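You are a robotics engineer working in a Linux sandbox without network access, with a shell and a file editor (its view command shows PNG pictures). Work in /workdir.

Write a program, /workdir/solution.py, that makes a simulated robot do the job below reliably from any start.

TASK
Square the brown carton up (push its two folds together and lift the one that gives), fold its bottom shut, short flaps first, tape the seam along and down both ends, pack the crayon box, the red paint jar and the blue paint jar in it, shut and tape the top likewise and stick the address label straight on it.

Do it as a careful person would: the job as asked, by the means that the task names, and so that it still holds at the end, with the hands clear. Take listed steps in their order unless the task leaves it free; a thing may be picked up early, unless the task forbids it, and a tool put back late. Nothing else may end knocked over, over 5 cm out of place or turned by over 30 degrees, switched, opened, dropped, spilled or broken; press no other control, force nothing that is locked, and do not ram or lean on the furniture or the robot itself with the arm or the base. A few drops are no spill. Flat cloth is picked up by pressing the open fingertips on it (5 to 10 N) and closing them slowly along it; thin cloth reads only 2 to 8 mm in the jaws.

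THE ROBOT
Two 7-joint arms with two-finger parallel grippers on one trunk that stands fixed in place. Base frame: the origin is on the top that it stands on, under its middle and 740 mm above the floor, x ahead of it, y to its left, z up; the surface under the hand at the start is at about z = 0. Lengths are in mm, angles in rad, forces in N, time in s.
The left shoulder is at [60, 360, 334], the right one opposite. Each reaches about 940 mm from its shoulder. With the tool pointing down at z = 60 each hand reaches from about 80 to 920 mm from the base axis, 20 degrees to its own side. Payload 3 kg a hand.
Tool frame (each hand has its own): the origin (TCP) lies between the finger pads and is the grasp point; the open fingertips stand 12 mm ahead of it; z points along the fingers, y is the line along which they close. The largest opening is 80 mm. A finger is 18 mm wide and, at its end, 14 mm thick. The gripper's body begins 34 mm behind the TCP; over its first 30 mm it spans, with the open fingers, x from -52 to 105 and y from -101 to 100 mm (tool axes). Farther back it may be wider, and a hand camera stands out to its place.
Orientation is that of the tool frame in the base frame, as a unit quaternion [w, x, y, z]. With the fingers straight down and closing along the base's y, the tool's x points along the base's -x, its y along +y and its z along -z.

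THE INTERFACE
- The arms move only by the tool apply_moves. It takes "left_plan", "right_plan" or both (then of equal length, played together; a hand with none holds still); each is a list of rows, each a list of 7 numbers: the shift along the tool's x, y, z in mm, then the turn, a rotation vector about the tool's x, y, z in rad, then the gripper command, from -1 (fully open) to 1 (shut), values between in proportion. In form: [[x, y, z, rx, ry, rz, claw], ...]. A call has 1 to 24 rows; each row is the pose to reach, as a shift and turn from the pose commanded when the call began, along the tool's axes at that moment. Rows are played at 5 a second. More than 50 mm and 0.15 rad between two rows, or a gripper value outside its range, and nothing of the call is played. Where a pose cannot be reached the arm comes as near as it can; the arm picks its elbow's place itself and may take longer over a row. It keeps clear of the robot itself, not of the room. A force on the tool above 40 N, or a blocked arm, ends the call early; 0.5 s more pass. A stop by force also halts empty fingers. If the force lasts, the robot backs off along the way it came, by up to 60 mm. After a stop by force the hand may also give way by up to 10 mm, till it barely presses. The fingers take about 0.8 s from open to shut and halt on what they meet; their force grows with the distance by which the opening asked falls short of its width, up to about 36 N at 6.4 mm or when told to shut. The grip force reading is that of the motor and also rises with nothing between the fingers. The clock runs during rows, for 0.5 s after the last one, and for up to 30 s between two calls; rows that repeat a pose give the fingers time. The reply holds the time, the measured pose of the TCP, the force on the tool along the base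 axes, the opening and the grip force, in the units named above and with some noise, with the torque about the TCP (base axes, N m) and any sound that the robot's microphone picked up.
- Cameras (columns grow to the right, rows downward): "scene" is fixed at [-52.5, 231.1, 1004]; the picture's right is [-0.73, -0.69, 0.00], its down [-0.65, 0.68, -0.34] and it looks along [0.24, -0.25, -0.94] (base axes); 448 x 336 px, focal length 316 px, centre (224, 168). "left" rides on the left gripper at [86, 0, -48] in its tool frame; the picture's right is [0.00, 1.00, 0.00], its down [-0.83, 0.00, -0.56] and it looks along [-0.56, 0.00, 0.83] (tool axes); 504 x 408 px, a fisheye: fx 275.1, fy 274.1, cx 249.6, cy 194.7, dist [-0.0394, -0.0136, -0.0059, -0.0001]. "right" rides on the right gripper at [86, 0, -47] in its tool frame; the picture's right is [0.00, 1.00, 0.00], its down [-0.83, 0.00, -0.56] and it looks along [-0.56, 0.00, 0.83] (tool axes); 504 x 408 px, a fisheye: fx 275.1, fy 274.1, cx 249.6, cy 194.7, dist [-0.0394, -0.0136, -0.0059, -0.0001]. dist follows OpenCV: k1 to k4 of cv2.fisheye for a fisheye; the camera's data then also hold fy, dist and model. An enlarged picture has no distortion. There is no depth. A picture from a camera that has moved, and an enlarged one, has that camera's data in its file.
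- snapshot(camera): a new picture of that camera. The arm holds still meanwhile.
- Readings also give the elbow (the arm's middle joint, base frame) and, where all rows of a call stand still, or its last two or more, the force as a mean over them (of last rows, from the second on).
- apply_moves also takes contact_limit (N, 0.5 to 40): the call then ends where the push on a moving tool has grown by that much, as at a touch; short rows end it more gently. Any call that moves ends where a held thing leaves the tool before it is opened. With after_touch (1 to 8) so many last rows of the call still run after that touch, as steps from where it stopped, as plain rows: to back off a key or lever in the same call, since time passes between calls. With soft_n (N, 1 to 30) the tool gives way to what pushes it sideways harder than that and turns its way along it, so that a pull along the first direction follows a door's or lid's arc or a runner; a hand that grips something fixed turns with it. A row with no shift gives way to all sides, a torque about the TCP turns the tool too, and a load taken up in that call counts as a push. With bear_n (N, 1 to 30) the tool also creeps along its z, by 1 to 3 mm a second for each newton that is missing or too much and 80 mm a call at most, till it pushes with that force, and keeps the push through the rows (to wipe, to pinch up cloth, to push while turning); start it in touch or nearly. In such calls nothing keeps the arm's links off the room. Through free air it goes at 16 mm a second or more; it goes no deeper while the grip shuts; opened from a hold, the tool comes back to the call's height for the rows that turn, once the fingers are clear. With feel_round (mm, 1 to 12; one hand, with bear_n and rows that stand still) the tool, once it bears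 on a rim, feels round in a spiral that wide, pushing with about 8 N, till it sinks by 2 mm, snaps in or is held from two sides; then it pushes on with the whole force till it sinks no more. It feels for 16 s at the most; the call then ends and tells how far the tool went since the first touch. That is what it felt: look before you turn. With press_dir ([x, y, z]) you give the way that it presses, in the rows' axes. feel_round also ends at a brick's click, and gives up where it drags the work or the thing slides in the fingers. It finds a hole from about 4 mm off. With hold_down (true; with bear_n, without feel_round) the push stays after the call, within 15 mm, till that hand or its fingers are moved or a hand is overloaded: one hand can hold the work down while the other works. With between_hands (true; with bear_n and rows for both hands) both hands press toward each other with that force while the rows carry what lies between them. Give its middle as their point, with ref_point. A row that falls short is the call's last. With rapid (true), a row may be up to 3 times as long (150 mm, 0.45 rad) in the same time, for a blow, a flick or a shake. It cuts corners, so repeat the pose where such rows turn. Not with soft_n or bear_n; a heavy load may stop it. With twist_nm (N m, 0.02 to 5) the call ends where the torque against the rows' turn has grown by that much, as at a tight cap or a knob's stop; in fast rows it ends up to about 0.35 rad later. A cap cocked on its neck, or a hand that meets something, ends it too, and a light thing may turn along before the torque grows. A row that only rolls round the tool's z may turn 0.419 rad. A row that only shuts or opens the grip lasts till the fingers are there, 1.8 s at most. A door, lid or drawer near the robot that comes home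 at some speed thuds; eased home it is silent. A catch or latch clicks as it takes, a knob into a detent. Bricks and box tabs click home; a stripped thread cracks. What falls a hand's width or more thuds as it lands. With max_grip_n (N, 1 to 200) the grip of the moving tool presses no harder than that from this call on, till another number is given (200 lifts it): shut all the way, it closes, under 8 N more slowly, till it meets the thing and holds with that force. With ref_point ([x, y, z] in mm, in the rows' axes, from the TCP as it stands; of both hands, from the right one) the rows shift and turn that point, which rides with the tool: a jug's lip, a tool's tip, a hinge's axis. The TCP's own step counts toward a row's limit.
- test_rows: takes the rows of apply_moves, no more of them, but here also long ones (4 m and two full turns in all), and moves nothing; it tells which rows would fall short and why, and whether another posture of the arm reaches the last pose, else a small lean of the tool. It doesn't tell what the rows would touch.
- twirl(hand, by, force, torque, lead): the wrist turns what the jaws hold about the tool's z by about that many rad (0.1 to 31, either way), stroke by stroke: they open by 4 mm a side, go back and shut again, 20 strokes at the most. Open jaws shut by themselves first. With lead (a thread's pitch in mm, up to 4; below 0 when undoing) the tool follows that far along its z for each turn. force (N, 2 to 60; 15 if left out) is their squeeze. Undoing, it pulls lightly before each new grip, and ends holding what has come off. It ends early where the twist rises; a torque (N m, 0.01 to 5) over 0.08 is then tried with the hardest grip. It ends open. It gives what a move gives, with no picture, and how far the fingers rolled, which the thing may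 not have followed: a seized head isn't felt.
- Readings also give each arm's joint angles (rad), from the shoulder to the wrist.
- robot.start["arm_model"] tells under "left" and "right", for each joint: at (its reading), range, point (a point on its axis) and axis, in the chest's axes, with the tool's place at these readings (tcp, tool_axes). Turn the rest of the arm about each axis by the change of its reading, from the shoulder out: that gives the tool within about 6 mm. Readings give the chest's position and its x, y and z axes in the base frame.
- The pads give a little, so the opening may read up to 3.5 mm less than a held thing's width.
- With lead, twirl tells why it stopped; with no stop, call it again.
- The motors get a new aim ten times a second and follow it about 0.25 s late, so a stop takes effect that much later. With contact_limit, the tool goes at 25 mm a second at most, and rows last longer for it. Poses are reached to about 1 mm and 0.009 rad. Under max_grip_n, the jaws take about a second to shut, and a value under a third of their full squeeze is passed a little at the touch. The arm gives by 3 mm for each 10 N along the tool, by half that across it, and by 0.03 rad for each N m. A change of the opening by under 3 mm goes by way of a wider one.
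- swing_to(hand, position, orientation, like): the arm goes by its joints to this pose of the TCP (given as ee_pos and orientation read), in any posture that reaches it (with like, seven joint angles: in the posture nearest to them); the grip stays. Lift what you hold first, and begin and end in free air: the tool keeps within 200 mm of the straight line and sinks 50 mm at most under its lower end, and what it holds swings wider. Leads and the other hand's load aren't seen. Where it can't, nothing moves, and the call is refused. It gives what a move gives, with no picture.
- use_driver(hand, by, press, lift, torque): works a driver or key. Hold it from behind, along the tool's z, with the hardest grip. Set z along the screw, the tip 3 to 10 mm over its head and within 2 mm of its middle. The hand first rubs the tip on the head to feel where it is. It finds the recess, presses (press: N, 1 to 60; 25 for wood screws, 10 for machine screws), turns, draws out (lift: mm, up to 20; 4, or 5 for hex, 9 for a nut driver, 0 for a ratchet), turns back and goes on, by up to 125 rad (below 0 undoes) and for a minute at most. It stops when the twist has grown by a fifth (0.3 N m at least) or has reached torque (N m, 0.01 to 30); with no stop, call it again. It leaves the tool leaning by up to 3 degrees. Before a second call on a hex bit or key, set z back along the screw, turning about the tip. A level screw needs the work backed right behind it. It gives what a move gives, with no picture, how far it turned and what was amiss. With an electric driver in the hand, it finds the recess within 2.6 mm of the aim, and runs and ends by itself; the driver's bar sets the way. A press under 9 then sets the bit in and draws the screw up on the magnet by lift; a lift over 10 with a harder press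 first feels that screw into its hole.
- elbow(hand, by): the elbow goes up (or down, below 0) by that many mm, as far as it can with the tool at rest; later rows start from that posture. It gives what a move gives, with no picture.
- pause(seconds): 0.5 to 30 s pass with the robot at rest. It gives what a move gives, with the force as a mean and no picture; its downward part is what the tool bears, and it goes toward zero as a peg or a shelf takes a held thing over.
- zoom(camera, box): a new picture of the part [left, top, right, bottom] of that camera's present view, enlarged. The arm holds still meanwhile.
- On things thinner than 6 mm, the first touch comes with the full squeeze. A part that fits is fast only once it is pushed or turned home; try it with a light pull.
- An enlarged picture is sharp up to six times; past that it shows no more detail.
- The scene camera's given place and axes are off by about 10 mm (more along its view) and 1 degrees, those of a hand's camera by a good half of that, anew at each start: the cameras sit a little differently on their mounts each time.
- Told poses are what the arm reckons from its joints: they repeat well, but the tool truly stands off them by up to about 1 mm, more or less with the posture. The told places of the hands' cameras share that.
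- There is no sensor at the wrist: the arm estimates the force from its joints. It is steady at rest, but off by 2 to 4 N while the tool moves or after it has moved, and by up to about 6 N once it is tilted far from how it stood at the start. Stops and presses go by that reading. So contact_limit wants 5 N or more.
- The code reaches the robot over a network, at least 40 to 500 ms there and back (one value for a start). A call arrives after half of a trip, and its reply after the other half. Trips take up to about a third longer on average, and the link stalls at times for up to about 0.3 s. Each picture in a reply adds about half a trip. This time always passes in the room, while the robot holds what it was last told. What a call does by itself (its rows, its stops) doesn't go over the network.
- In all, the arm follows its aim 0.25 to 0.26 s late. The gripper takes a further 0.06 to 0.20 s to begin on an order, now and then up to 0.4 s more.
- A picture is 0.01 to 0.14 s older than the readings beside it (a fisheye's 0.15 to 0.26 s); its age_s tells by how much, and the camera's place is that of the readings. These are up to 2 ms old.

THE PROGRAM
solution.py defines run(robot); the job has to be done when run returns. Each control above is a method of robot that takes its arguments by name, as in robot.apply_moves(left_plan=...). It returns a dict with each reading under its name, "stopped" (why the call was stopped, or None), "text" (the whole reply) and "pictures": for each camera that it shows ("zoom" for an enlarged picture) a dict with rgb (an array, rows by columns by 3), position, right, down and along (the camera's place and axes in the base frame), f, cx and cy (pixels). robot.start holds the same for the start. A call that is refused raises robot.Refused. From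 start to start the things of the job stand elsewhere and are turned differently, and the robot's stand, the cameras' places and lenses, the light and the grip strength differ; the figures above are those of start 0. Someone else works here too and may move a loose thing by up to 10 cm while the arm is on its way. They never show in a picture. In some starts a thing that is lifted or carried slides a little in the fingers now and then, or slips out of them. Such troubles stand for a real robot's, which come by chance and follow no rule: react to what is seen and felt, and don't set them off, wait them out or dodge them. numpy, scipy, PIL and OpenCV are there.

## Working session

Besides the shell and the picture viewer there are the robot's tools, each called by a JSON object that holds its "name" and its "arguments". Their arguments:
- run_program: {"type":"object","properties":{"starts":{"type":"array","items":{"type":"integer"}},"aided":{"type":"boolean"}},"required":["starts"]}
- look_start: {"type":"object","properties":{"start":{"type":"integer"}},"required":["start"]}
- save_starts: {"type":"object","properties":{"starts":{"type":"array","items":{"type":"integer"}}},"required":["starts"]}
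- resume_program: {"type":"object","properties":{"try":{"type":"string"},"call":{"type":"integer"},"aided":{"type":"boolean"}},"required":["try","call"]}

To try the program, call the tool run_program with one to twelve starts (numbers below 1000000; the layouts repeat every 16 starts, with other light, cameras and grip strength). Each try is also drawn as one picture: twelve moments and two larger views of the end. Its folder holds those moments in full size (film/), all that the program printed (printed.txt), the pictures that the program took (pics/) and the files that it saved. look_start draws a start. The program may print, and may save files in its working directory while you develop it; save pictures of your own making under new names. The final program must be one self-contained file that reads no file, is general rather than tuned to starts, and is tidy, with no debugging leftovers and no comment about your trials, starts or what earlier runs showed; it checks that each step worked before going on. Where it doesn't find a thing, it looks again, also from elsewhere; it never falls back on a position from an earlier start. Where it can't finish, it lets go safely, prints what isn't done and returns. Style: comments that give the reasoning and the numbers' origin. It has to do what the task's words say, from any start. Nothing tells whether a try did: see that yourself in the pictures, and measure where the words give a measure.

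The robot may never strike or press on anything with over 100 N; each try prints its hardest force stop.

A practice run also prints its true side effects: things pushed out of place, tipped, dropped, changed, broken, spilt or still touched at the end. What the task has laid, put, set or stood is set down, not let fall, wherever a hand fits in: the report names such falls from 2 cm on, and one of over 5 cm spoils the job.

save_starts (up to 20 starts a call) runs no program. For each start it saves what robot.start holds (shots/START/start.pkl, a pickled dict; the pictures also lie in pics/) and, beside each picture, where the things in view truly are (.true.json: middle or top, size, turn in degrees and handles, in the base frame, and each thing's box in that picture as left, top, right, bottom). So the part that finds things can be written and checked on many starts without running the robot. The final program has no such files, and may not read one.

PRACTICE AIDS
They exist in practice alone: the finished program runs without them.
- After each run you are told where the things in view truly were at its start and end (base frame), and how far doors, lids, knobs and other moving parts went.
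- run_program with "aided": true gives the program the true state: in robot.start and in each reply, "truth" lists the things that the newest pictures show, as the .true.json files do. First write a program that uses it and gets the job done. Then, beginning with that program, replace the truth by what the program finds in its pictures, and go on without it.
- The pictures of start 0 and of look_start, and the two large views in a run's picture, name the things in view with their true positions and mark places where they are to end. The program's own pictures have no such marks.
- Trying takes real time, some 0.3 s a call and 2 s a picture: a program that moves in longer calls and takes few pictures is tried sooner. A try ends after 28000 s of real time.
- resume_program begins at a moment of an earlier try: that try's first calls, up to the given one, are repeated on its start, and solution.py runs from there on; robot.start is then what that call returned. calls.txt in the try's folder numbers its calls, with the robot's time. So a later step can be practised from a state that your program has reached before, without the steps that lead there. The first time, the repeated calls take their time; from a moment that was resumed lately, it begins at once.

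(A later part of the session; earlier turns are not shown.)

```bash
cd /workdir && tail -8 src/b_kin.py; head -60 src/c_motion.py; cat src/e_things.py src/f_eyes.py
```

```text
        """Centres (n,m,3) and radii of the links' spheres, followed by those on the tool."""
        R, t = self.links(Q)
        Rt, pt = self.tools(R, t)
        arm = (R[:, self.link] @ self.centre[..., None])[..., 0] + t[:, self.link]
        hand = on_tool[:, :3] @ Rt.transpose(0, 2, 1) + pt[:, None]
        return np.concatenate([arm, hand], 1), np.concatenate([self.radius, on_tool[:, 3]])


HAND_BALLS = hand_balls()
NO_LOAD = np.zeros((0, 4))
TIP = 12.4      # from the TCP to the fingertips
Way = collections.namedtuple("Way", "track margin merit number")


class Arm:
    """What is known of one arm: its latest readings and the pose and opening last ordered."""

    def __init__(self, name, start):
        chest = pose(start["chest position"], np.array(start["chest axes"]).T)
        self.name, self.chain = name, Chain(start["arm_model"][name], chest)
        self.read(start)
        self.aim, self.opening = self.T.copy(), min(self.width, 80.0)
        self.held, self.held_at = None, None    # a thing, and the tool's pose in that thing's frame
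        self.load = NO_LOAD                     # the same thing as spheres in the tool frame

    def read(self, reply):
        def get(key):
            return np.array(reply[f"{self.name}_{key}"], float)
        self.T = pose(get("ee_pos"), Rotation.from_quat(np.roll(get("orientation"), -1)).as_matrix())
        self.q, self.force, self.moment = get("joint angles"), get("ft_force"), get("moment")
        self.width = float(get("grip_width"))

    def on_tool(self, opening=None, fingers=True, load=None):
        """Spheres that ride on the tool. A finger is 14 mm thick at its end and 26 at its root."""
        half = (self.opening if opening is None else opening) / 2
        tips = [(0, s * (half + y), z, r) for s in (-1, 1)
                for y, z, r in ((7, 3, 10), (10, -12, 11), (17, -27, 13))]
        return np.vstack([HAND_BALLS] + [tips] * fingers + [self.load if load is None else load])

    def as_obstacle(self, track=None):
        """The room that the arm takes now, or all along a track of postures."""
        centres, radii = self.chain.balls(self.q if track is None else track, self.on_tool(self.width))
        return Balls(centres.reshape(-1, 3), np.tile(radii, len(centres)))


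def poses_of(path):
    return [step[0] if isinstance(step, tuple) else step for step in path]


class Motion:
    """Moves both arms among the known obstacles."""

    def __init__(self, robot):
        self.robot = robot
        self.arm = {hand: Arm(hand, robot.start) for hand in OTHER}
        self.heard = []
        self.random = np.random.default_rng(0)
        self.things, self.unseen, self.fallen = [], [], None
        # Where the arms may not go: the wall behind the table, the wall to its right, the shelf
        # over it, and the unseen room above and behind the robot.
        far = 3000
        self.room = [Block((735, -far, 0), (far, far, far)), Block((-far, -far, 0), (far, -1070, far)),
                     Block((450, -far, 712), (far, far, far)), Block((-far, -far, 980), (far, far, far)),
                     Block((-far, -far, 0), (-400, far, far))]
        # The robot's own fixed parts: the camera mast (it leans back by 1 in 4), its foot and
        # bracket, and the arms' feet.
        heights = np.arange(100, 1150, 35.0)
        mast = np.column_stack([np.maximum(25 - heights / 4, -165), 0 * heights, heights])
# ------------------------------------------------------------------ the things of the job
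# Their sizes were measured in pictures. A tint weighs the logarithms of red, green and blue;
# with weights that sum to 0, shadows and wood grain drop out, and as only its step across an
# outline counts, so does a colour cast. Each is divided by about half of that step.

BROWN = vec(1, -0.6, -0.4) / 0.07
ORANGE = vec(1, 0, -1) / 0.3
RED = vec(1, -1.5, 0.5) / 0.3
BLUE = vec(-1, 0, 1) / 0.5
YELLOW = vec(-0.5, 1.5, -1) / 0.35
WHITE = vec(-1, 0, 1) / 0.15
BRIGHT = vec(0, 0, 1) / 0.3
BLACK = vec(-1, 0, 0) / 0.5
# Card in a glare is no browner than the table, only redder; against its own inside it differs in light.
CARD = [BROWN, 6 * RED, 0.7 * BRIGHT, -0.7 * BRIGHT]

HALF_LONG, HALF_WIDE, FLAP = 104.0, 74.0, 71.0      # the carton outside, and a flap's length
HINGE = {"short": vec(102, 0, 44), "long": vec(72, 0, 48)}      # from the middle of the walls
SHUT, ON_FLAPS = 50.0, 119.0        # from there to a shut end, and to the tips of open flaps
BOARD_TOP = 6.0
HUB, ROLLER = vec(37, 8), vec(141.5, -50.5, 28)     # the middles of the tape gun's roll and roller
LEAFLET_FACE = pose((0, -96.5, 0), turn(X, -29.3 * DEG))


class Carton(Thing):
    """Its frame lies on the table under its middle, x along the long walls. Its shape is told by
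    quarters:     by how many quarter turns about x the end that is being worked on is off upright;
    walls:        the angle between the walls, which hinge at their inner faces (200 by 140 mm);
    short, long:  the angles of that end's flaps, in degrees from open (0) toward shut (90);
    lower:        the same for the flaps of the other end."""

    def __init__(self, **shape):
        super().__init__("carton", CARD, [])
        self.shape = {"quarters": 0, "walls": 90, "short": 0, "long": 0, "lower": 0}
        self.reshape(**shape)

    def reshape(self, **changes):
        self.shape = shape = {**self.shape, **changes}
        across = 70 * level(shape["walls"] * DEG)
        self.height = across[1] + 4 if shape["quarters"] else SHUT if shape["lower"] else ON_FLAPS
        middle = pose(Z * self.height, turn(X, shape["quarters"] * np.pi / 2))
        walls = (("short", 70, flat_pose(100, 0, (shape["walls"] - 90) * DEG)),
                 ("long", 100, flat_pose(*across[:2], np.pi / 2)))
        self.marked, self.flaps = [], {}
        for (kind, half, wall), (hand, side) in itertools.product(walls, zip(OTHER, (0, np.pi))):
            sheet, up = middle @ flat_pose(0, 0, side) @ wall @ pose(2 * X), HINGE[kind][2]
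            self.marked.append(Block((-2, -half, -up), (2, half, up), sheet))
            for end, angle in ((np.pi, shape["lower"]), (0, shape[kind])):
                flap = sheet @ pose(R=turn(X, end)) @ pose(Z * up, turn(Y, -angle * DEG))
                self.marked.append(Block((-2, 2 - half, 0), (2, half - 2, FLAP), flap))
            self.flaps[kind, hand] = self.marked[-1]        # the one that this hand folds

    def variant(self, **changes):
        other = copy.copy(self)
        other.reshape(**changes)
        return other


def leaflet():
    """A sheet that leans back (toward y) on two fins."""
    return Thing("leaflet", [WHITE], [Block((-210, 0, 0), (210, 1.5, 304), LEAFLET_FACE)],
                 [Block((-185, -30, 0), (185, 0, 210), pose((0, 96, 0), turn(X, 26 * DEG)))])


def tape_gun():
    """Lying on its side, x toward its nose; the handle and the roll's hub are red, the roller black."""
    return Thing("tape gun", [[RED], [RED], [BLACK]],
                 [Block((-153.5, -27, 15), (-25, -7.5, 44)), Post(HUB, 37, 53.5, 54.5), Post(ROLLER, 11.5, 52, 53)],
                 [Post(HUB, 54, 0, 53), Post(ROLLER, 16, 0, 51), Block((60, -55, 0), (135, 0, 51))])


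def label():
    """x runs from the end that is pinched to the other."""
    return Thing("label", [BRIGHT], [Block((-45, -31, -0.3), (45, 31, 0.3))])


FEEDER = Block((-21, -58, -75), (93, 58, -1))       # under the label, which overhangs it by 24 mm


def goods_board():
    return Thing("goods board", [BROWN], [Block((-85, -80, 0), (85, 80, BOARD_TOP))])


def crayon_box():
    """Nothing else is yellow, and in the dark of the carton only some of its edges show."""
    return Thing("crayon box", [YELLOW], [Block((-26, -47.5, 0), (26, 47.5, 22))], enough=0.4)


def jar(name, tint):
    """Lid and paint have the same tint, but the paint shows only dimly through the glass."""
    return Thing(name, [tint], [Post((0, 0), 24, 31, 40)], [Post((0, 0), 22, 0, 28)])


# ------------------------------------------------------------------ looking

def down(heading, lean=0.0):
    """Axes of a tool that points down, its camera toward the heading and its back leaning that way."""
    return turn(Z, heading) @ turn(Y, lean) @ axes(-Z, x=X)


class Eyes(Motion):
    """Finds things with the hand cameras. The scene camera is left aside: it is too coarse for
    this work, and the arms hide much from it."""

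    def __init__(self, robot):
        super().__init__(robot)
        self.mount = {h: inv(self.arm[h].T) @ View(robot.start["pictures"][h]).told for h in OTHER}
        self.fix = {h: np.eye(4) for h in OTHER}

    def view(self, hand):
        picture = self.robot.snapshot(camera=hand)["pictures"][hand]
        palm = Block((-22, -101, -96), (22, 101, -29), self.arm[hand].T)
        return View(picture, self.fix[hand], self.frame + [arm.as_obstacle() for arm in self.arm.values()] + [palm])

    def look(self, hand, eye, target, turns=range(0, 360, 45)):
        """A view of a point from a place, the picture's right toward any of `turns` (degrees);
        given as a list, which is empty if the camera can't get there."""
        cameras = [pose(eye, axes(vec(*target) - eye, x=level(a * DEG))) for a in turns]
        try:
            self.travel(hand, *[[T @ inv(self.mount[hand])] for T in cameras], least=15)
        except Failed:
            log("no look", hand, vec(*eye))  #DEV
            return []
        self.rest()     # pictures are older than the readings, so the arm must have come to rest
        return [self.view(hand)]

    def calibrate(self, hand, stations):
        """Learn how the hand's camera sits from views of the table; gives these views."""
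        views = [view for eye, target, a in stations for view in self.look(hand, eye, target, [a])]
        if MOCK: return views  #DEV
        middle = np.mean([target for _, target, _ in stations], 0)
        points = grid(pose(middle), np.arange(-250, 300.0), np.arange(-300, 300.0))
        shown = {view: view.sees(points[::5, ::5]).repeat(5, 0).repeat(5, 1) for view in views}
        matches = [(a, b, *table_matches(a, b, points, shown[a], shown[b]))
                   for a, b in itertools.combinations(views, 2)]
        self.fix[hand], agreeing = mount_error(matches, self.random)
        log("calibrated", hand, self.fix[hand][:3, 3], rotvec(self.fix[hand][:3, :3]) / DEG, agreeing, [len(m[2]) for m in matches])  #DEV
        for view in views:
            view.T = view.told @ self.fix[hand]
        return views

    def others(self, thing):
        return [other for other in self.things if other is not thing]

    def spot(self, thing, views, reach, spin):
        """Look for a thing within `reach` mm and `spin` degrees of its pose, and update that."""
        spin *= DEG * any(isinstance(shape, Block) for shape in thing.marked)    # round things don't turn
        if MOCK: views = []  #DEV
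        T, support = fit(thing, views, self.others(thing), reach, spin)
        T, support = dev_spot(self, thing, views, reach, spin, T, support)  #DEV
        if support >= thing.enough:
            thing.T = T
        return support >= thing.enough

    def search(self, thing, hands, reach=200, spin=90):
        """Look for a thing from one side after another."""
        middle, views = thing.middle(), []
        for bearing, hand in itertools.product((150, 210, 90, 270, 0), hands):
            eye = vec(*middle[:2], 330 + middle[2] / 2) + 130 * level(bearing * DEG)
            eye[0] = np.clip(eye[0], 260, 520)      # where the hands have room
            if self.arm[OTHER[hand]].as_obstacle().distance(eye) < 200:
                self.park(OTHER[hand])
            new = self.look(hand, eye, middle)
            views = views[-1:] + new
            if new and self.spot(thing, views, reach, spin):
                return
        raise Failed(f"the {thing.name} was not found")

    def find(self, thing, hands=tuple(OTHER)):
        """Update a thing's pose; tells whether the hands could stay where they were for that."""
        views = [self.view(hand) for hand in hands]
        if self.spot(thing, views, 16, 6) or self.spot(thing, views, 130, 45):
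            return True
        self.search(thing, hands)
        return False

    def approach(self, thing, paths, **how):
        """Bring one hand or both to the start of their work on a thing. paths(T) gives each hand's
        choice of paths for the thing at T. The thing may be moved while the arms are on their way,
        so it is looked at on arrival. Gives each hand's path, fitted to what was seen."""
        how.setdefault("skip", [thing])
        for _ in range(5):
            planned, choices = thing.T, paths(thing.T)
            if len(choices) == 2:
                chosen = self.travel_both(choices, **how)
            else:
                chosen = {hand: self.travel(hand, *choices[hand], **how) for hand in choices}
            stayed = self.find(thing, list(chosen))
            off, askew = gap(planned, thing.T)
            if stayed and off < 12 and askew < 5 * DEG:
                return {hand: paths(thing.T)[hand][number] for hand, number in chosen.items()}
        raise Failed(f"the {thing.name} was never where the hands came to it")

    def reach_for(self, thing, hand, paths, **how):
        return self.approach(thing, lambda T: {hand: paths(T)}, **how)[hand]

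    def insist(self, action, *arguments, tries=4):
        """Repeat an action that fails. Each action begins from whatever state it finds."""
        for tries_left in reversed(range(tries)):
            try:
                if self.fallen:
                    self.find(self.fallen)
                    self.fallen = None
                return action(*arguments)
            except Failed as why:
                log("FAILED", why, " > ".join(f.name for f in traceback.extract_tb(sys.exc_info()[2])[1:]))  #DEV
                if not tries_left:
                    raise
                print(f"Trying again, as {why}.")
                for hand in ("right", "left"):
                    self.rise(hand)
```

```bash
cd /workdir && cat src/g_carton.py
```

```text
# ------------------------------------------------------------------ work on the carton
# The places are those at which both arms can do a step within their joints' ranges. At the last
# two the carton stands with its seam (its x) toward the left hand.

SQUARING_PLACE = flat_pose(478, -250, -90 * DEG)
TAPING_PLACE = flat_pose(465, -145, 104 * DEG)
PACKING_PLACE = flat_pose(420, -212, 114 * DEG)
END = {"left": 1, "right": -1}      # each hand's end of the seam


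def squaring_grip(angle, squeeze):
    """Both tools, in the flat carton's frame, when it has opened by `angle` degrees and each hand
    aims `squeeze` mm beyond its fold. The short wall that gives turns about its lower crease; from
    72 degrees on it stays and the other fold rises, or the carton would topple.
    A flat finger would lock the two layers together, so each hand leans and meets its fold with
    the fingertips' edge alone, at the crease's height."""
    wall = np.interp(angle, [0, 40, 80], [0, 40, 72])
    crease = vec(30, 0, 4)
    left = crease + turn(Y, (angle - wall) * DEG) @ vec(-200, 0, 0)
    right = crease + turn(Y, -wall * DEG) @ vec(140, 0, 0)
    inward = unit(right - left) * squeeze
    opened = np.interp(angle, [8, 30], [0, 1])      # then the tips lie outside and under the creases
    left_lean = np.interp(angle, [40, 80], [10, 24])
    right_lean = np.interp(angle, [8, 40, 80, 140], [18, 0, 0, 48])
    return {"left": placed(down(np.pi, left_lean * DEG), (-9, 0, TIP), left + inward + opened * vec(-3, 0, -1)),
            "right": placed(down(np.pi, -right_lean * DEG), (9, 0, TIP), right - inward + opened * vec(3, 0, -4))}


def flap_paths(hand, kind, first, last):
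    """Ways for a fingertip to push a flap from one angle to another (degrees), from the middle of
    the walls. Fingers cling to card, so the tip rolls on the flap at a fixed distance from the
    crease. Short flaps are pushed with one finger of the open hand, which can reach into the
    carton; long ones with the shut hand, leaning toward its own end to leave room for the other."""
    way, long = np.sign(last - first), kind == "long"
    radius, roll = ((60, 6) if way > 0 else (52, 0)) if long else ((48, 20) if way > 0 else (52, 20))
    crease = pose(R=turn(Z, (1 - END[hand] + long) * np.pi / 2)) @ pose(HINGE[kind])
    paths = []
    for camera in (1, -1):
        R = turn(Y, roll * DEG) @ turn(X, long * 21 * DEG) @ axes(-Z, x=camera * Y)
        R = R if long else turn(Z, -camera * 15 * DEG) @ R
        inner = -np.sign(R[0, 1])
        corners = np.array([(x, inner * y, TIP) for x in (-9, 9) for y in ((-14, 14) if long else (40, 54))]) @ R.T
        flank = R @ vec(0, 0.32 * inner * (way if long else way > 0), -1)    # a finger's back tapers
        flank /= norm(flank[::2])
        path, before, r = [], None, radius
        for a in np.linspace(first, last, 1 + round(abs(last - first) / 8)) * DEG:
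            along, facing = vec(-np.sin(a), 0, np.cos(a)), way * vec(np.cos(a), 0, np.sin(a))
            corner = corners[np.argmin(corners @ facing)]
            if flank @ facing > 0:      # the tip lies on the flap, else the flap's edge on the finger
                r += 0 if before is None else along @ (corner - before)
                touch = r * along
            else:
                touch = FLAP * along - (FLAP - r) * flank
            p, before = touch + 2 * facing - corner, corner
            p[1] = -20 * long - corners[:, 1].mean()
            path.append(crease @ pose(p, R))
        paths.append(path)
    return paths


class CartonWork(Eyes):
    """Squares the carton, turns it and folds its flaps."""

    def __init__(self, robot):
        super().__init__(robot)
        self.carton = Carton(quarters=1, walls=2)       # flat, x toward the fold that gives

    def spot(self, thing, views, reach, spin):
        """Till the flaps lock them, the carton's walls give at every touch: fit their angle too."""
        if thing is self.carton and 45 < thing.shape["walls"] < 90:
            if MOCK: views = []  #DEV
            angles = range(65, 90, 3)
            supports = [fit(thing.variant(walls=a), views, self.others(thing), reach, spin * DEG)[1] for a in angles]
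            if max(supports) >= thing.enough:
                thing.reshape(walls=angles[np.convolve(supports, (1, 3, 1), "same").argmax()])
            log("walls", thing.shape["walls"])  #DEV
        return super().spot(thing, views, reach, spin)

    def crowding(self, poses, shapes=None):
        """By how much the carton at these poses comes closer than 15 mm to the other things."""
        points = [p for shape in shapes or self.carton.marked for p, _ in shape.edges(12)]
        others = self.others(self.carton) + self.frame[:3]
        return sum(max(0, 15 - min(other.distance(at(T, points)).min() for other in others)) for T in poses)

    # -------------------------------------------------------------- squaring

    def draw_out(self):
        """Slide the flat carton to where both hands reach its folds, under two pressed fingertips."""
        def lane(T):
            goals = [moved(SQUARING_PLACE, Y * d) for d in (0, 15, -15, 30, -30, 45)]
            lanes = [[T, moved(G, X * part * (T[0, 3] - G[0, 3])), G] for G in goals for part in (0, 0.3, 0.6, 0.85)]
            return min(lanes, key=lambda way: self.crowding(densify(way, 20, 0.1)))

        def paths(T):
            presses = [pose((-110, y, 9 + TIP), down(a * DEG)) for y, a in ((45, 90), (60, 135), (60, 45))]
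            return [[moved(T @ P, Z * 110)] + [moved(W @ P, Z * 10) for W in lane(T)] for P in presses]

        for _ in range(4):
            self.grip("left", 80)
            path = self.reach_for(self.carton, "left", paths, fingers=False)
            goal = lane(self.carton.T)[-1]
            off, askew = gap(self.carton.T, goal)
            if off < 25 and askew < 13 * DEG:
                return
            self.move("left", path[1])
            if self.touch("left", -Z * 22):
                self.follow(left=[self.arm["left"].aim], dwell=4, bear_n=10)
                sunk = Z * (self.arm["left"].aim - path[1])[2, 3]
                self.follow(left=[moved(T, sunk) for T in path[2:]], speed=90, spin=0.4, bear_n=10)
                self.carton.T = goal
            self.shift("left", Z * 110)
        raise Failed("the flat carton would not slide to the place for squaring")

    def open_carton(self, left_lift, right_lift):
        """Push the folds together and lift the one that gives; tells whether the carton opened.
        The lifts (mm) vary where the fingertips meet the folds."""
        def apart(T, hand, mm, up):
            return moved(T @ squaring_grip(2, -mm)[hand], Z * up)

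        def paths(T):
            return {h: [[apart(T, h, 8, 110), apart(T, h, 8, 2)]
                        + [T @ squaring_grip(a, 0)[h] for a in (40, 80, 110, 132)]] for h in OTHER}

        def lead(*stages, speed=50):
            steps = [s for a, b in zip(stages, stages[1:]) for s in np.linspace(a, b, 4)[1:]]
            return self.follow(speed=speed, **{h: [moved(T @ squaring_grip(*s)[h], Z * lift[h]) for s in steps]
                                               for h in OTHER})

        for hand in OTHER:
            self.grip(hand, 50)
        self.approach(self.carton, paths, fingers=False, least=-5)
        T, lift = self.carton.T, {"left": left_lift, "right": right_lift}
        # The edges must meet the creases within a millimetre, so each hand feels for the table.
        self.move_both(left=[apart(T, "left", 8, 4)], right=[apart(T, "right", 8, 1.5)], speed=70)
        for hand, arm in self.arm.items():
            if not self.touch(hand, -Z * 12, speed=5):
                raise Failed("the table was not felt beside the carton")
            lift[hand] += np.clip(at(arm.T, [(9, 0, TIP), (-9, 0, TIP)])[:, 2].min(), -2, 2)
            log("table", hand, at(arm.T, [(9, 0, TIP), (-9, 0, TIP)])[:, 2].min(), arm.force)  #DEV
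        lead((2, -8), (2, -8), (2, -3), speed=20)
        for arm in self.arm.values():
            arm.aim = moved(arm.aim, Z * (arm.T - arm.aim)[2, 3])
        stopped = lead((2, -3), (2, 12))
        log("edges", at(inv(T) @ self.arm["left"].T, (-9, 0, TIP)), at(inv(T) @ self.arm["right"].T, (9, 0, TIP)), self.arm["left"].force - self.arm["right"].force)  #DEV
        stopped = stopped or lead((2, 12), (8, 12), (14, 10), (20, 8), (28, 6))
        # Opened by 28 degrees the folds are 330 mm apart; lifted as one plank they stay 340.
        span = norm(at(self.arm["left"].T, (-9, 0, TIP)) - at(self.arm["right"].T, (9, 0, TIP)))
        log("span", span, self.arm["left"].force - self.arm["right"].force)  #DEV
        if MOCK: span = 330  #DEV
        if stopped or not 326 < span < 335:
            self.follow(right=[apart(T, "right", 4, 2)], left=[apart(T, "left", 4, 2)], speed=40)
            self.move_both(**{h: [apart(T, h, 12, 4), apart(T, h, 12, 110)] for h in OTHER})
            return False
        # The creases spring back by about 55 degrees, less when held for a while; they stop at 135.
        stopped = lead((28, 6), (40, 6), (60, 3), (80, 2), (110, 2), (130, 2))
        self.rest(20)
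        if stopped or lead((130, 2), (120, 0), (100, -1), (84, -2)):
            raise Failed("the carton stuck while it was squared")
        self.move_both(left=[moved(self.arm["left"].aim, T[:3, :3] @ d) for d in ((-6, 0, -22), (-45, 0, 0))],
                       right=[moved(self.arm["right"].aim, T[:3, :3] @ d) for d in ((50, 0, 0), (80, 0, 20))], speed=40)
        self.carton.T = T @ flat_pose(-55, 0, np.pi)
        self.carton.reshape(quarters=-1, walls=77)      # the short flaps will press it wholly square
        return True

    def square(self):
        for lifts in ((-0.2, 0), (0.3, 0.5), (-0.2, -0.8), (-0.6, 0.8), (0.6, 0), (0, 1.5)):
            self.draw_out()
            if self.open_carton(*lifts):
                return
        raise Failed("the carton would not open")

    # -------------------------------------------------------------- carrying and turning

    def lifting_paths(self, T, goal, rolled_height=None, leans=(35, 22)):
        """Ways for the hands to press the end walls between their open fingers and take the carton
        from T to the goal; given the height of its middle afterward, with a quarter turn about the
        seam. The hands then begin leaning against that turn and end leaning with it. Walls that
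        are askew are pressed square on the way."""
        A = T @ pose(Z * self.carton.height)
        if rolled_height is None:
            B, lifted = goal @ pose(Z * self.carton.height), self.carton.height + 8
            holds = [(lean, 0, vec(0, 0, 10)) for lean in leans]
        else:
            B, lifted = goal @ pose(Z * rolled_height, turn(X, np.pi / 2)), 152     # flap tips swing at 140
            # Off the walls' middle, where the hands would else come too near the table.
            spot = {ON_FLAPS: vec(0, 0, 20), HALF_WIDE: vec(0, 0, 0), SHUT: vec(0, 15, 15)}[rolled_height]
            holds = [(lean, back, spot) for lean, back in ((41, 39), (42, 46), (45, 55))]
        way = [between(A, B, s) for s in np.linspace(0, 1, 7)]
        way = [A] + [moved(K, Z * (lifted - K[2, 3])) for K in way] + [B]
        askew = (self.carton.shape["walls"] - 90) * DEG * np.interp(range(len(way)), (1, 5), (1, 0))

        def path(end, lean, back, spot):
            tool = placed(turn(X, -back * DEG) @ down((1 - end) * np.pi / 2, lean * DEG), (-9, 0, TIP), spot)

            def off_wall(mm, slant=0.0):
                return pose(end * (HALF_LONG + mm) * X, turn(Y, slant)) @ tool

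            pressing = [K @ off_wall(-4.5, slant) for K, slant in zip(way, askew)]      # about 10 N
            return [A @ off_wall(mm, askew[0]) for mm in (45, 9)] + pressing + [B @ off_wall(mm) for mm in (4, 45)]

        return {hand: [path(END[hand], *hold) for hold in holds] for hand in OTHER}

    def carry(self, goal, rolled_height=None):
        for hand in OTHER:
            self.grip(hand, 60)
        paths = self.approach(self.carton, lambda T: self.lifting_paths(T, goal, rolled_height))
        apart = unit((np.array(paths["left"]) - paths["right"])[:, :3, 3])

        def lead(steps, closer, **how):
            """Go through these steps, each hand so many mm closer to the other; gives their squeeze."""
            self.move_both(**{h: [moved(paths[h][k], -END[h] * closer * apart[k]) for k in steps] for h in OTHER}, **how)
            return (self.arm["left"].force - self.arm["right"].force) @ apart[steps[-1]] / 2

        idle = lead([1], 0)
        for closer in (0, 1.5, 3, 4.5):
            if lead([2], closer, speed=25) - idle > 5.5:
                break
            if MOCK: break  #DEV
        else:
            lead([0], 0)
            raise Failed("the hands did not get hold of the carton")
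        log("squeeze", closer, (self.arm["left"].force - self.arm["right"].force) @ apart[2] / 2 - idle)  #DEV
        try:
            lead(range(3, len(apart) - 3), closer, speed=90, spin=0.5)
        except Failed:      # back the way they came, so as not to let it fall
            here = np.argmin([gap(P, self.arm["left"].T) @ vec(1, 200) for P in paths["left"]])
            lead(range(max(here, 2), 1, -1), closer, speed=50, spin=0.4)
            lead([0], 0)
            raise
        log("squeeze", closer, (self.arm["left"].force - self.arm["right"].force) @ apart[-3] / 2 - idle)  #DEV
        lead([-3], closer, speed=55)
        self.carton.T = goal
        lead([-2, -1], 0, speed=55)

    def best_place(self, places, shapes, carries):
        """The first of the places at which these shapes are clear of the other things and the
        carries(place) leave the arms 6 mm to spare; else the one that comes nearest to that."""
        rated = []
        for place in places:
            spare = 6 - self.crowding([place], shapes)
            for carry, hand in itertools.product(carries(place), OTHER):
                if spare > max((r[0] for r in rated), default=-99):
                    ways = self.choices(hand, self.lifting_paths(*carry)[hand], -99, skip=[self.carton], other=False)
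                    spare = min(spare, ways[0].margin if ways else -99)
            rated.append((spare, place))
            log("place", place[:2, 3], yaw_of(place) / DEG, spare)  #DEV
            if spare == 6:
                break
        return max(rated, key=lambda r: r[0])[1]

    def bring_to_taping(self, rolled_height=None):
        places = [moved(TAPING_PLACE, vec(x, y, 0)) for x, y in ((0, 0), (12, 0), (12, -15), (25, -10), (25, -30))]
        self.carry(self.best_place(places, Carton().marked, lambda T: [(self.carton.T, T, rolled_height)]),
                   rolled_height)

    def stand_bottom_up(self):
        self.bring_to_taping(ON_FLAPS)
        self.carton.reshape(quarters=0)

    def turn_over(self):
        """Two quarter turns, to a place with room for the spread flaps."""
        def rolls(place):
            if self.carton.shape["quarters"]:
                return [(self.carton.T, place, SHUT)]
            halfway = between(self.carton.T, place, 0.9)
            return [(self.carton.T, halfway, HALF_WIDE), (halfway, place, SHUT)]

        places = [moved(PACKING_PLACE, vec(x, y, 0)) for y in (0, -30, -60, -90) for x in (0, 30)]
        for _, goal, height in rolls(self.best_place(places, Carton(lower=90, short=-130, long=-100).marked, rolls)):
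            self.carry(goal, height)
            self.carton.reshape(quarters=0 if height == SHUT else -1, short=0, long=0, lower=90)

    # -------------------------------------------------------------- flaps

    def fold(self, kind, last, stays, hold=0, **limit):
        """Push both flaps of a kind toward the angle `last` and hold them there for some seconds,
        after which they spring back to about `stays`. Tells whether they went far enough for that."""
        way = np.sign(last - self.carton.shape[kind])
        first = self.carton.shape[kind] - 14 * way

        def with_way_in(path, beside):
            """The finger comes down well outside a flap that leans outward, and then goes under it."""
            return [moved(path[0], beside + Z * 80), moved(path[0], beside)] + path

        def paths(T):
            C, outward = T @ pose(Z * self.carton.height), (Y if kind == "long" else X) * 16 * (first < -30)
            return {h: [[C @ P for P in with_way_in(path, END[h] * outward)]
                        for path in flap_paths(h, kind, first, last)] for h in OTHER}

        for hand in OTHER:
            self.grip(hand, 0 if kind == "long" else 80)
        chosen = self.approach(self.carton, paths, least=-8)
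        self.move_both(**{h: chosen[h][:3] for h in OTHER}, speed=80)
        arcs = {h: chosen[h][2:] for h in OTHER}
        stopped = self.follow(**{h: arcs[h][1:] for h in OTHER}, speed=50, **limit)
        angles = np.linspace(first, last, len(arcs["left"]))
        here = np.argmin([gap(P, self.arm["left"].aim)[0] for P in arcs["left"]])
        log("fold", kind, last, stopped, angles[here], self.arm["left"].force, self.arm["right"].force); dev_state(self)  #DEV
        creased = (angles[here] - stays) * way > 30
        if creased and hold:
            self.rest(30 if stopped else hold)
        # Back along the same arc till the flaps have let go of the fingers, then up.
        free = np.abs(angles - (stays - 35 * way)).argmin() if creased else 0
        self.move_both(**{h: arcs[h][free:here + 1][::-1] + [moved(arcs[h][free], Z * 80)] for h in OTHER}, speed=90)
        if creased:
            self.carton.reshape(walls=90, **{kind: stays})
        return creased

    def spread_flaps(self):
        """Fold the top flaps outward: upright, they would keep the hand from reaching the floor."""
        for kind, last, stays in (("short", -152, -77), ("long", -118, -51)):
            if self.carton.shape[kind] != stays and not self.fold(kind, last, stays):
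                raise Failed("the top flaps would not fold outward")
        self.park("right")

    def short_flaps_lie(self):
        """A flap that lies over the opening is three times as bright as the gap beside it or more."""
        lid, steps = self.carton.T @ pose(Z * (self.carton.height + HINGE["short"][2] + 2)), []
        for view, end in itertools.product([self.view(hand) for hand in OTHER], END.values()):
            eye, light = view.T[:3, 3], []
            for xs in (np.arange(50, 76, 5), np.arange(-12, 13, 5)):
                p = grid(lid, end * xs, np.arange(-50, 51, 10))
                shown = view.sees(p) & (self.carton.entry(eye, unit(p - eye)) > norm(p - eye) - 3)
                light.append(view.colour(p, view.logarithms())[shown, 0])
            if min(map(len, light)) > 10:
                steps.append(np.median(light[0]) - np.median(light[1]))
        log("lie", steps)  #DEV
        if MOCK: return True  #DEV
        return all(step > 0.55 for step in steps)

    def shut_flaps(self, depth, hold):
        """The short flaps are creased far into the carton, so that they spring back to level and
        no further; if one stands any higher, the long flaps catch on its edge."""
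        for _ in range(4):
            before = self.carton.shape["short"]
            if not self.fold("short", depth, 90, hold, contact_limit=30):
                continue
            if not self.short_flaps_lie():
                self.carton.reshape(short=max(min(before, 0) - 20, -110))
            elif self.fold("long", 94, 47, 12, contact_limit=18):
                return
            else:
                self.carton.reshape(short=75, long=max(self.carton.shape["long"], -20))
                depth, hold = min(depth + 6, 164), 30
        raise Failed("the flaps would not fold shut")
```

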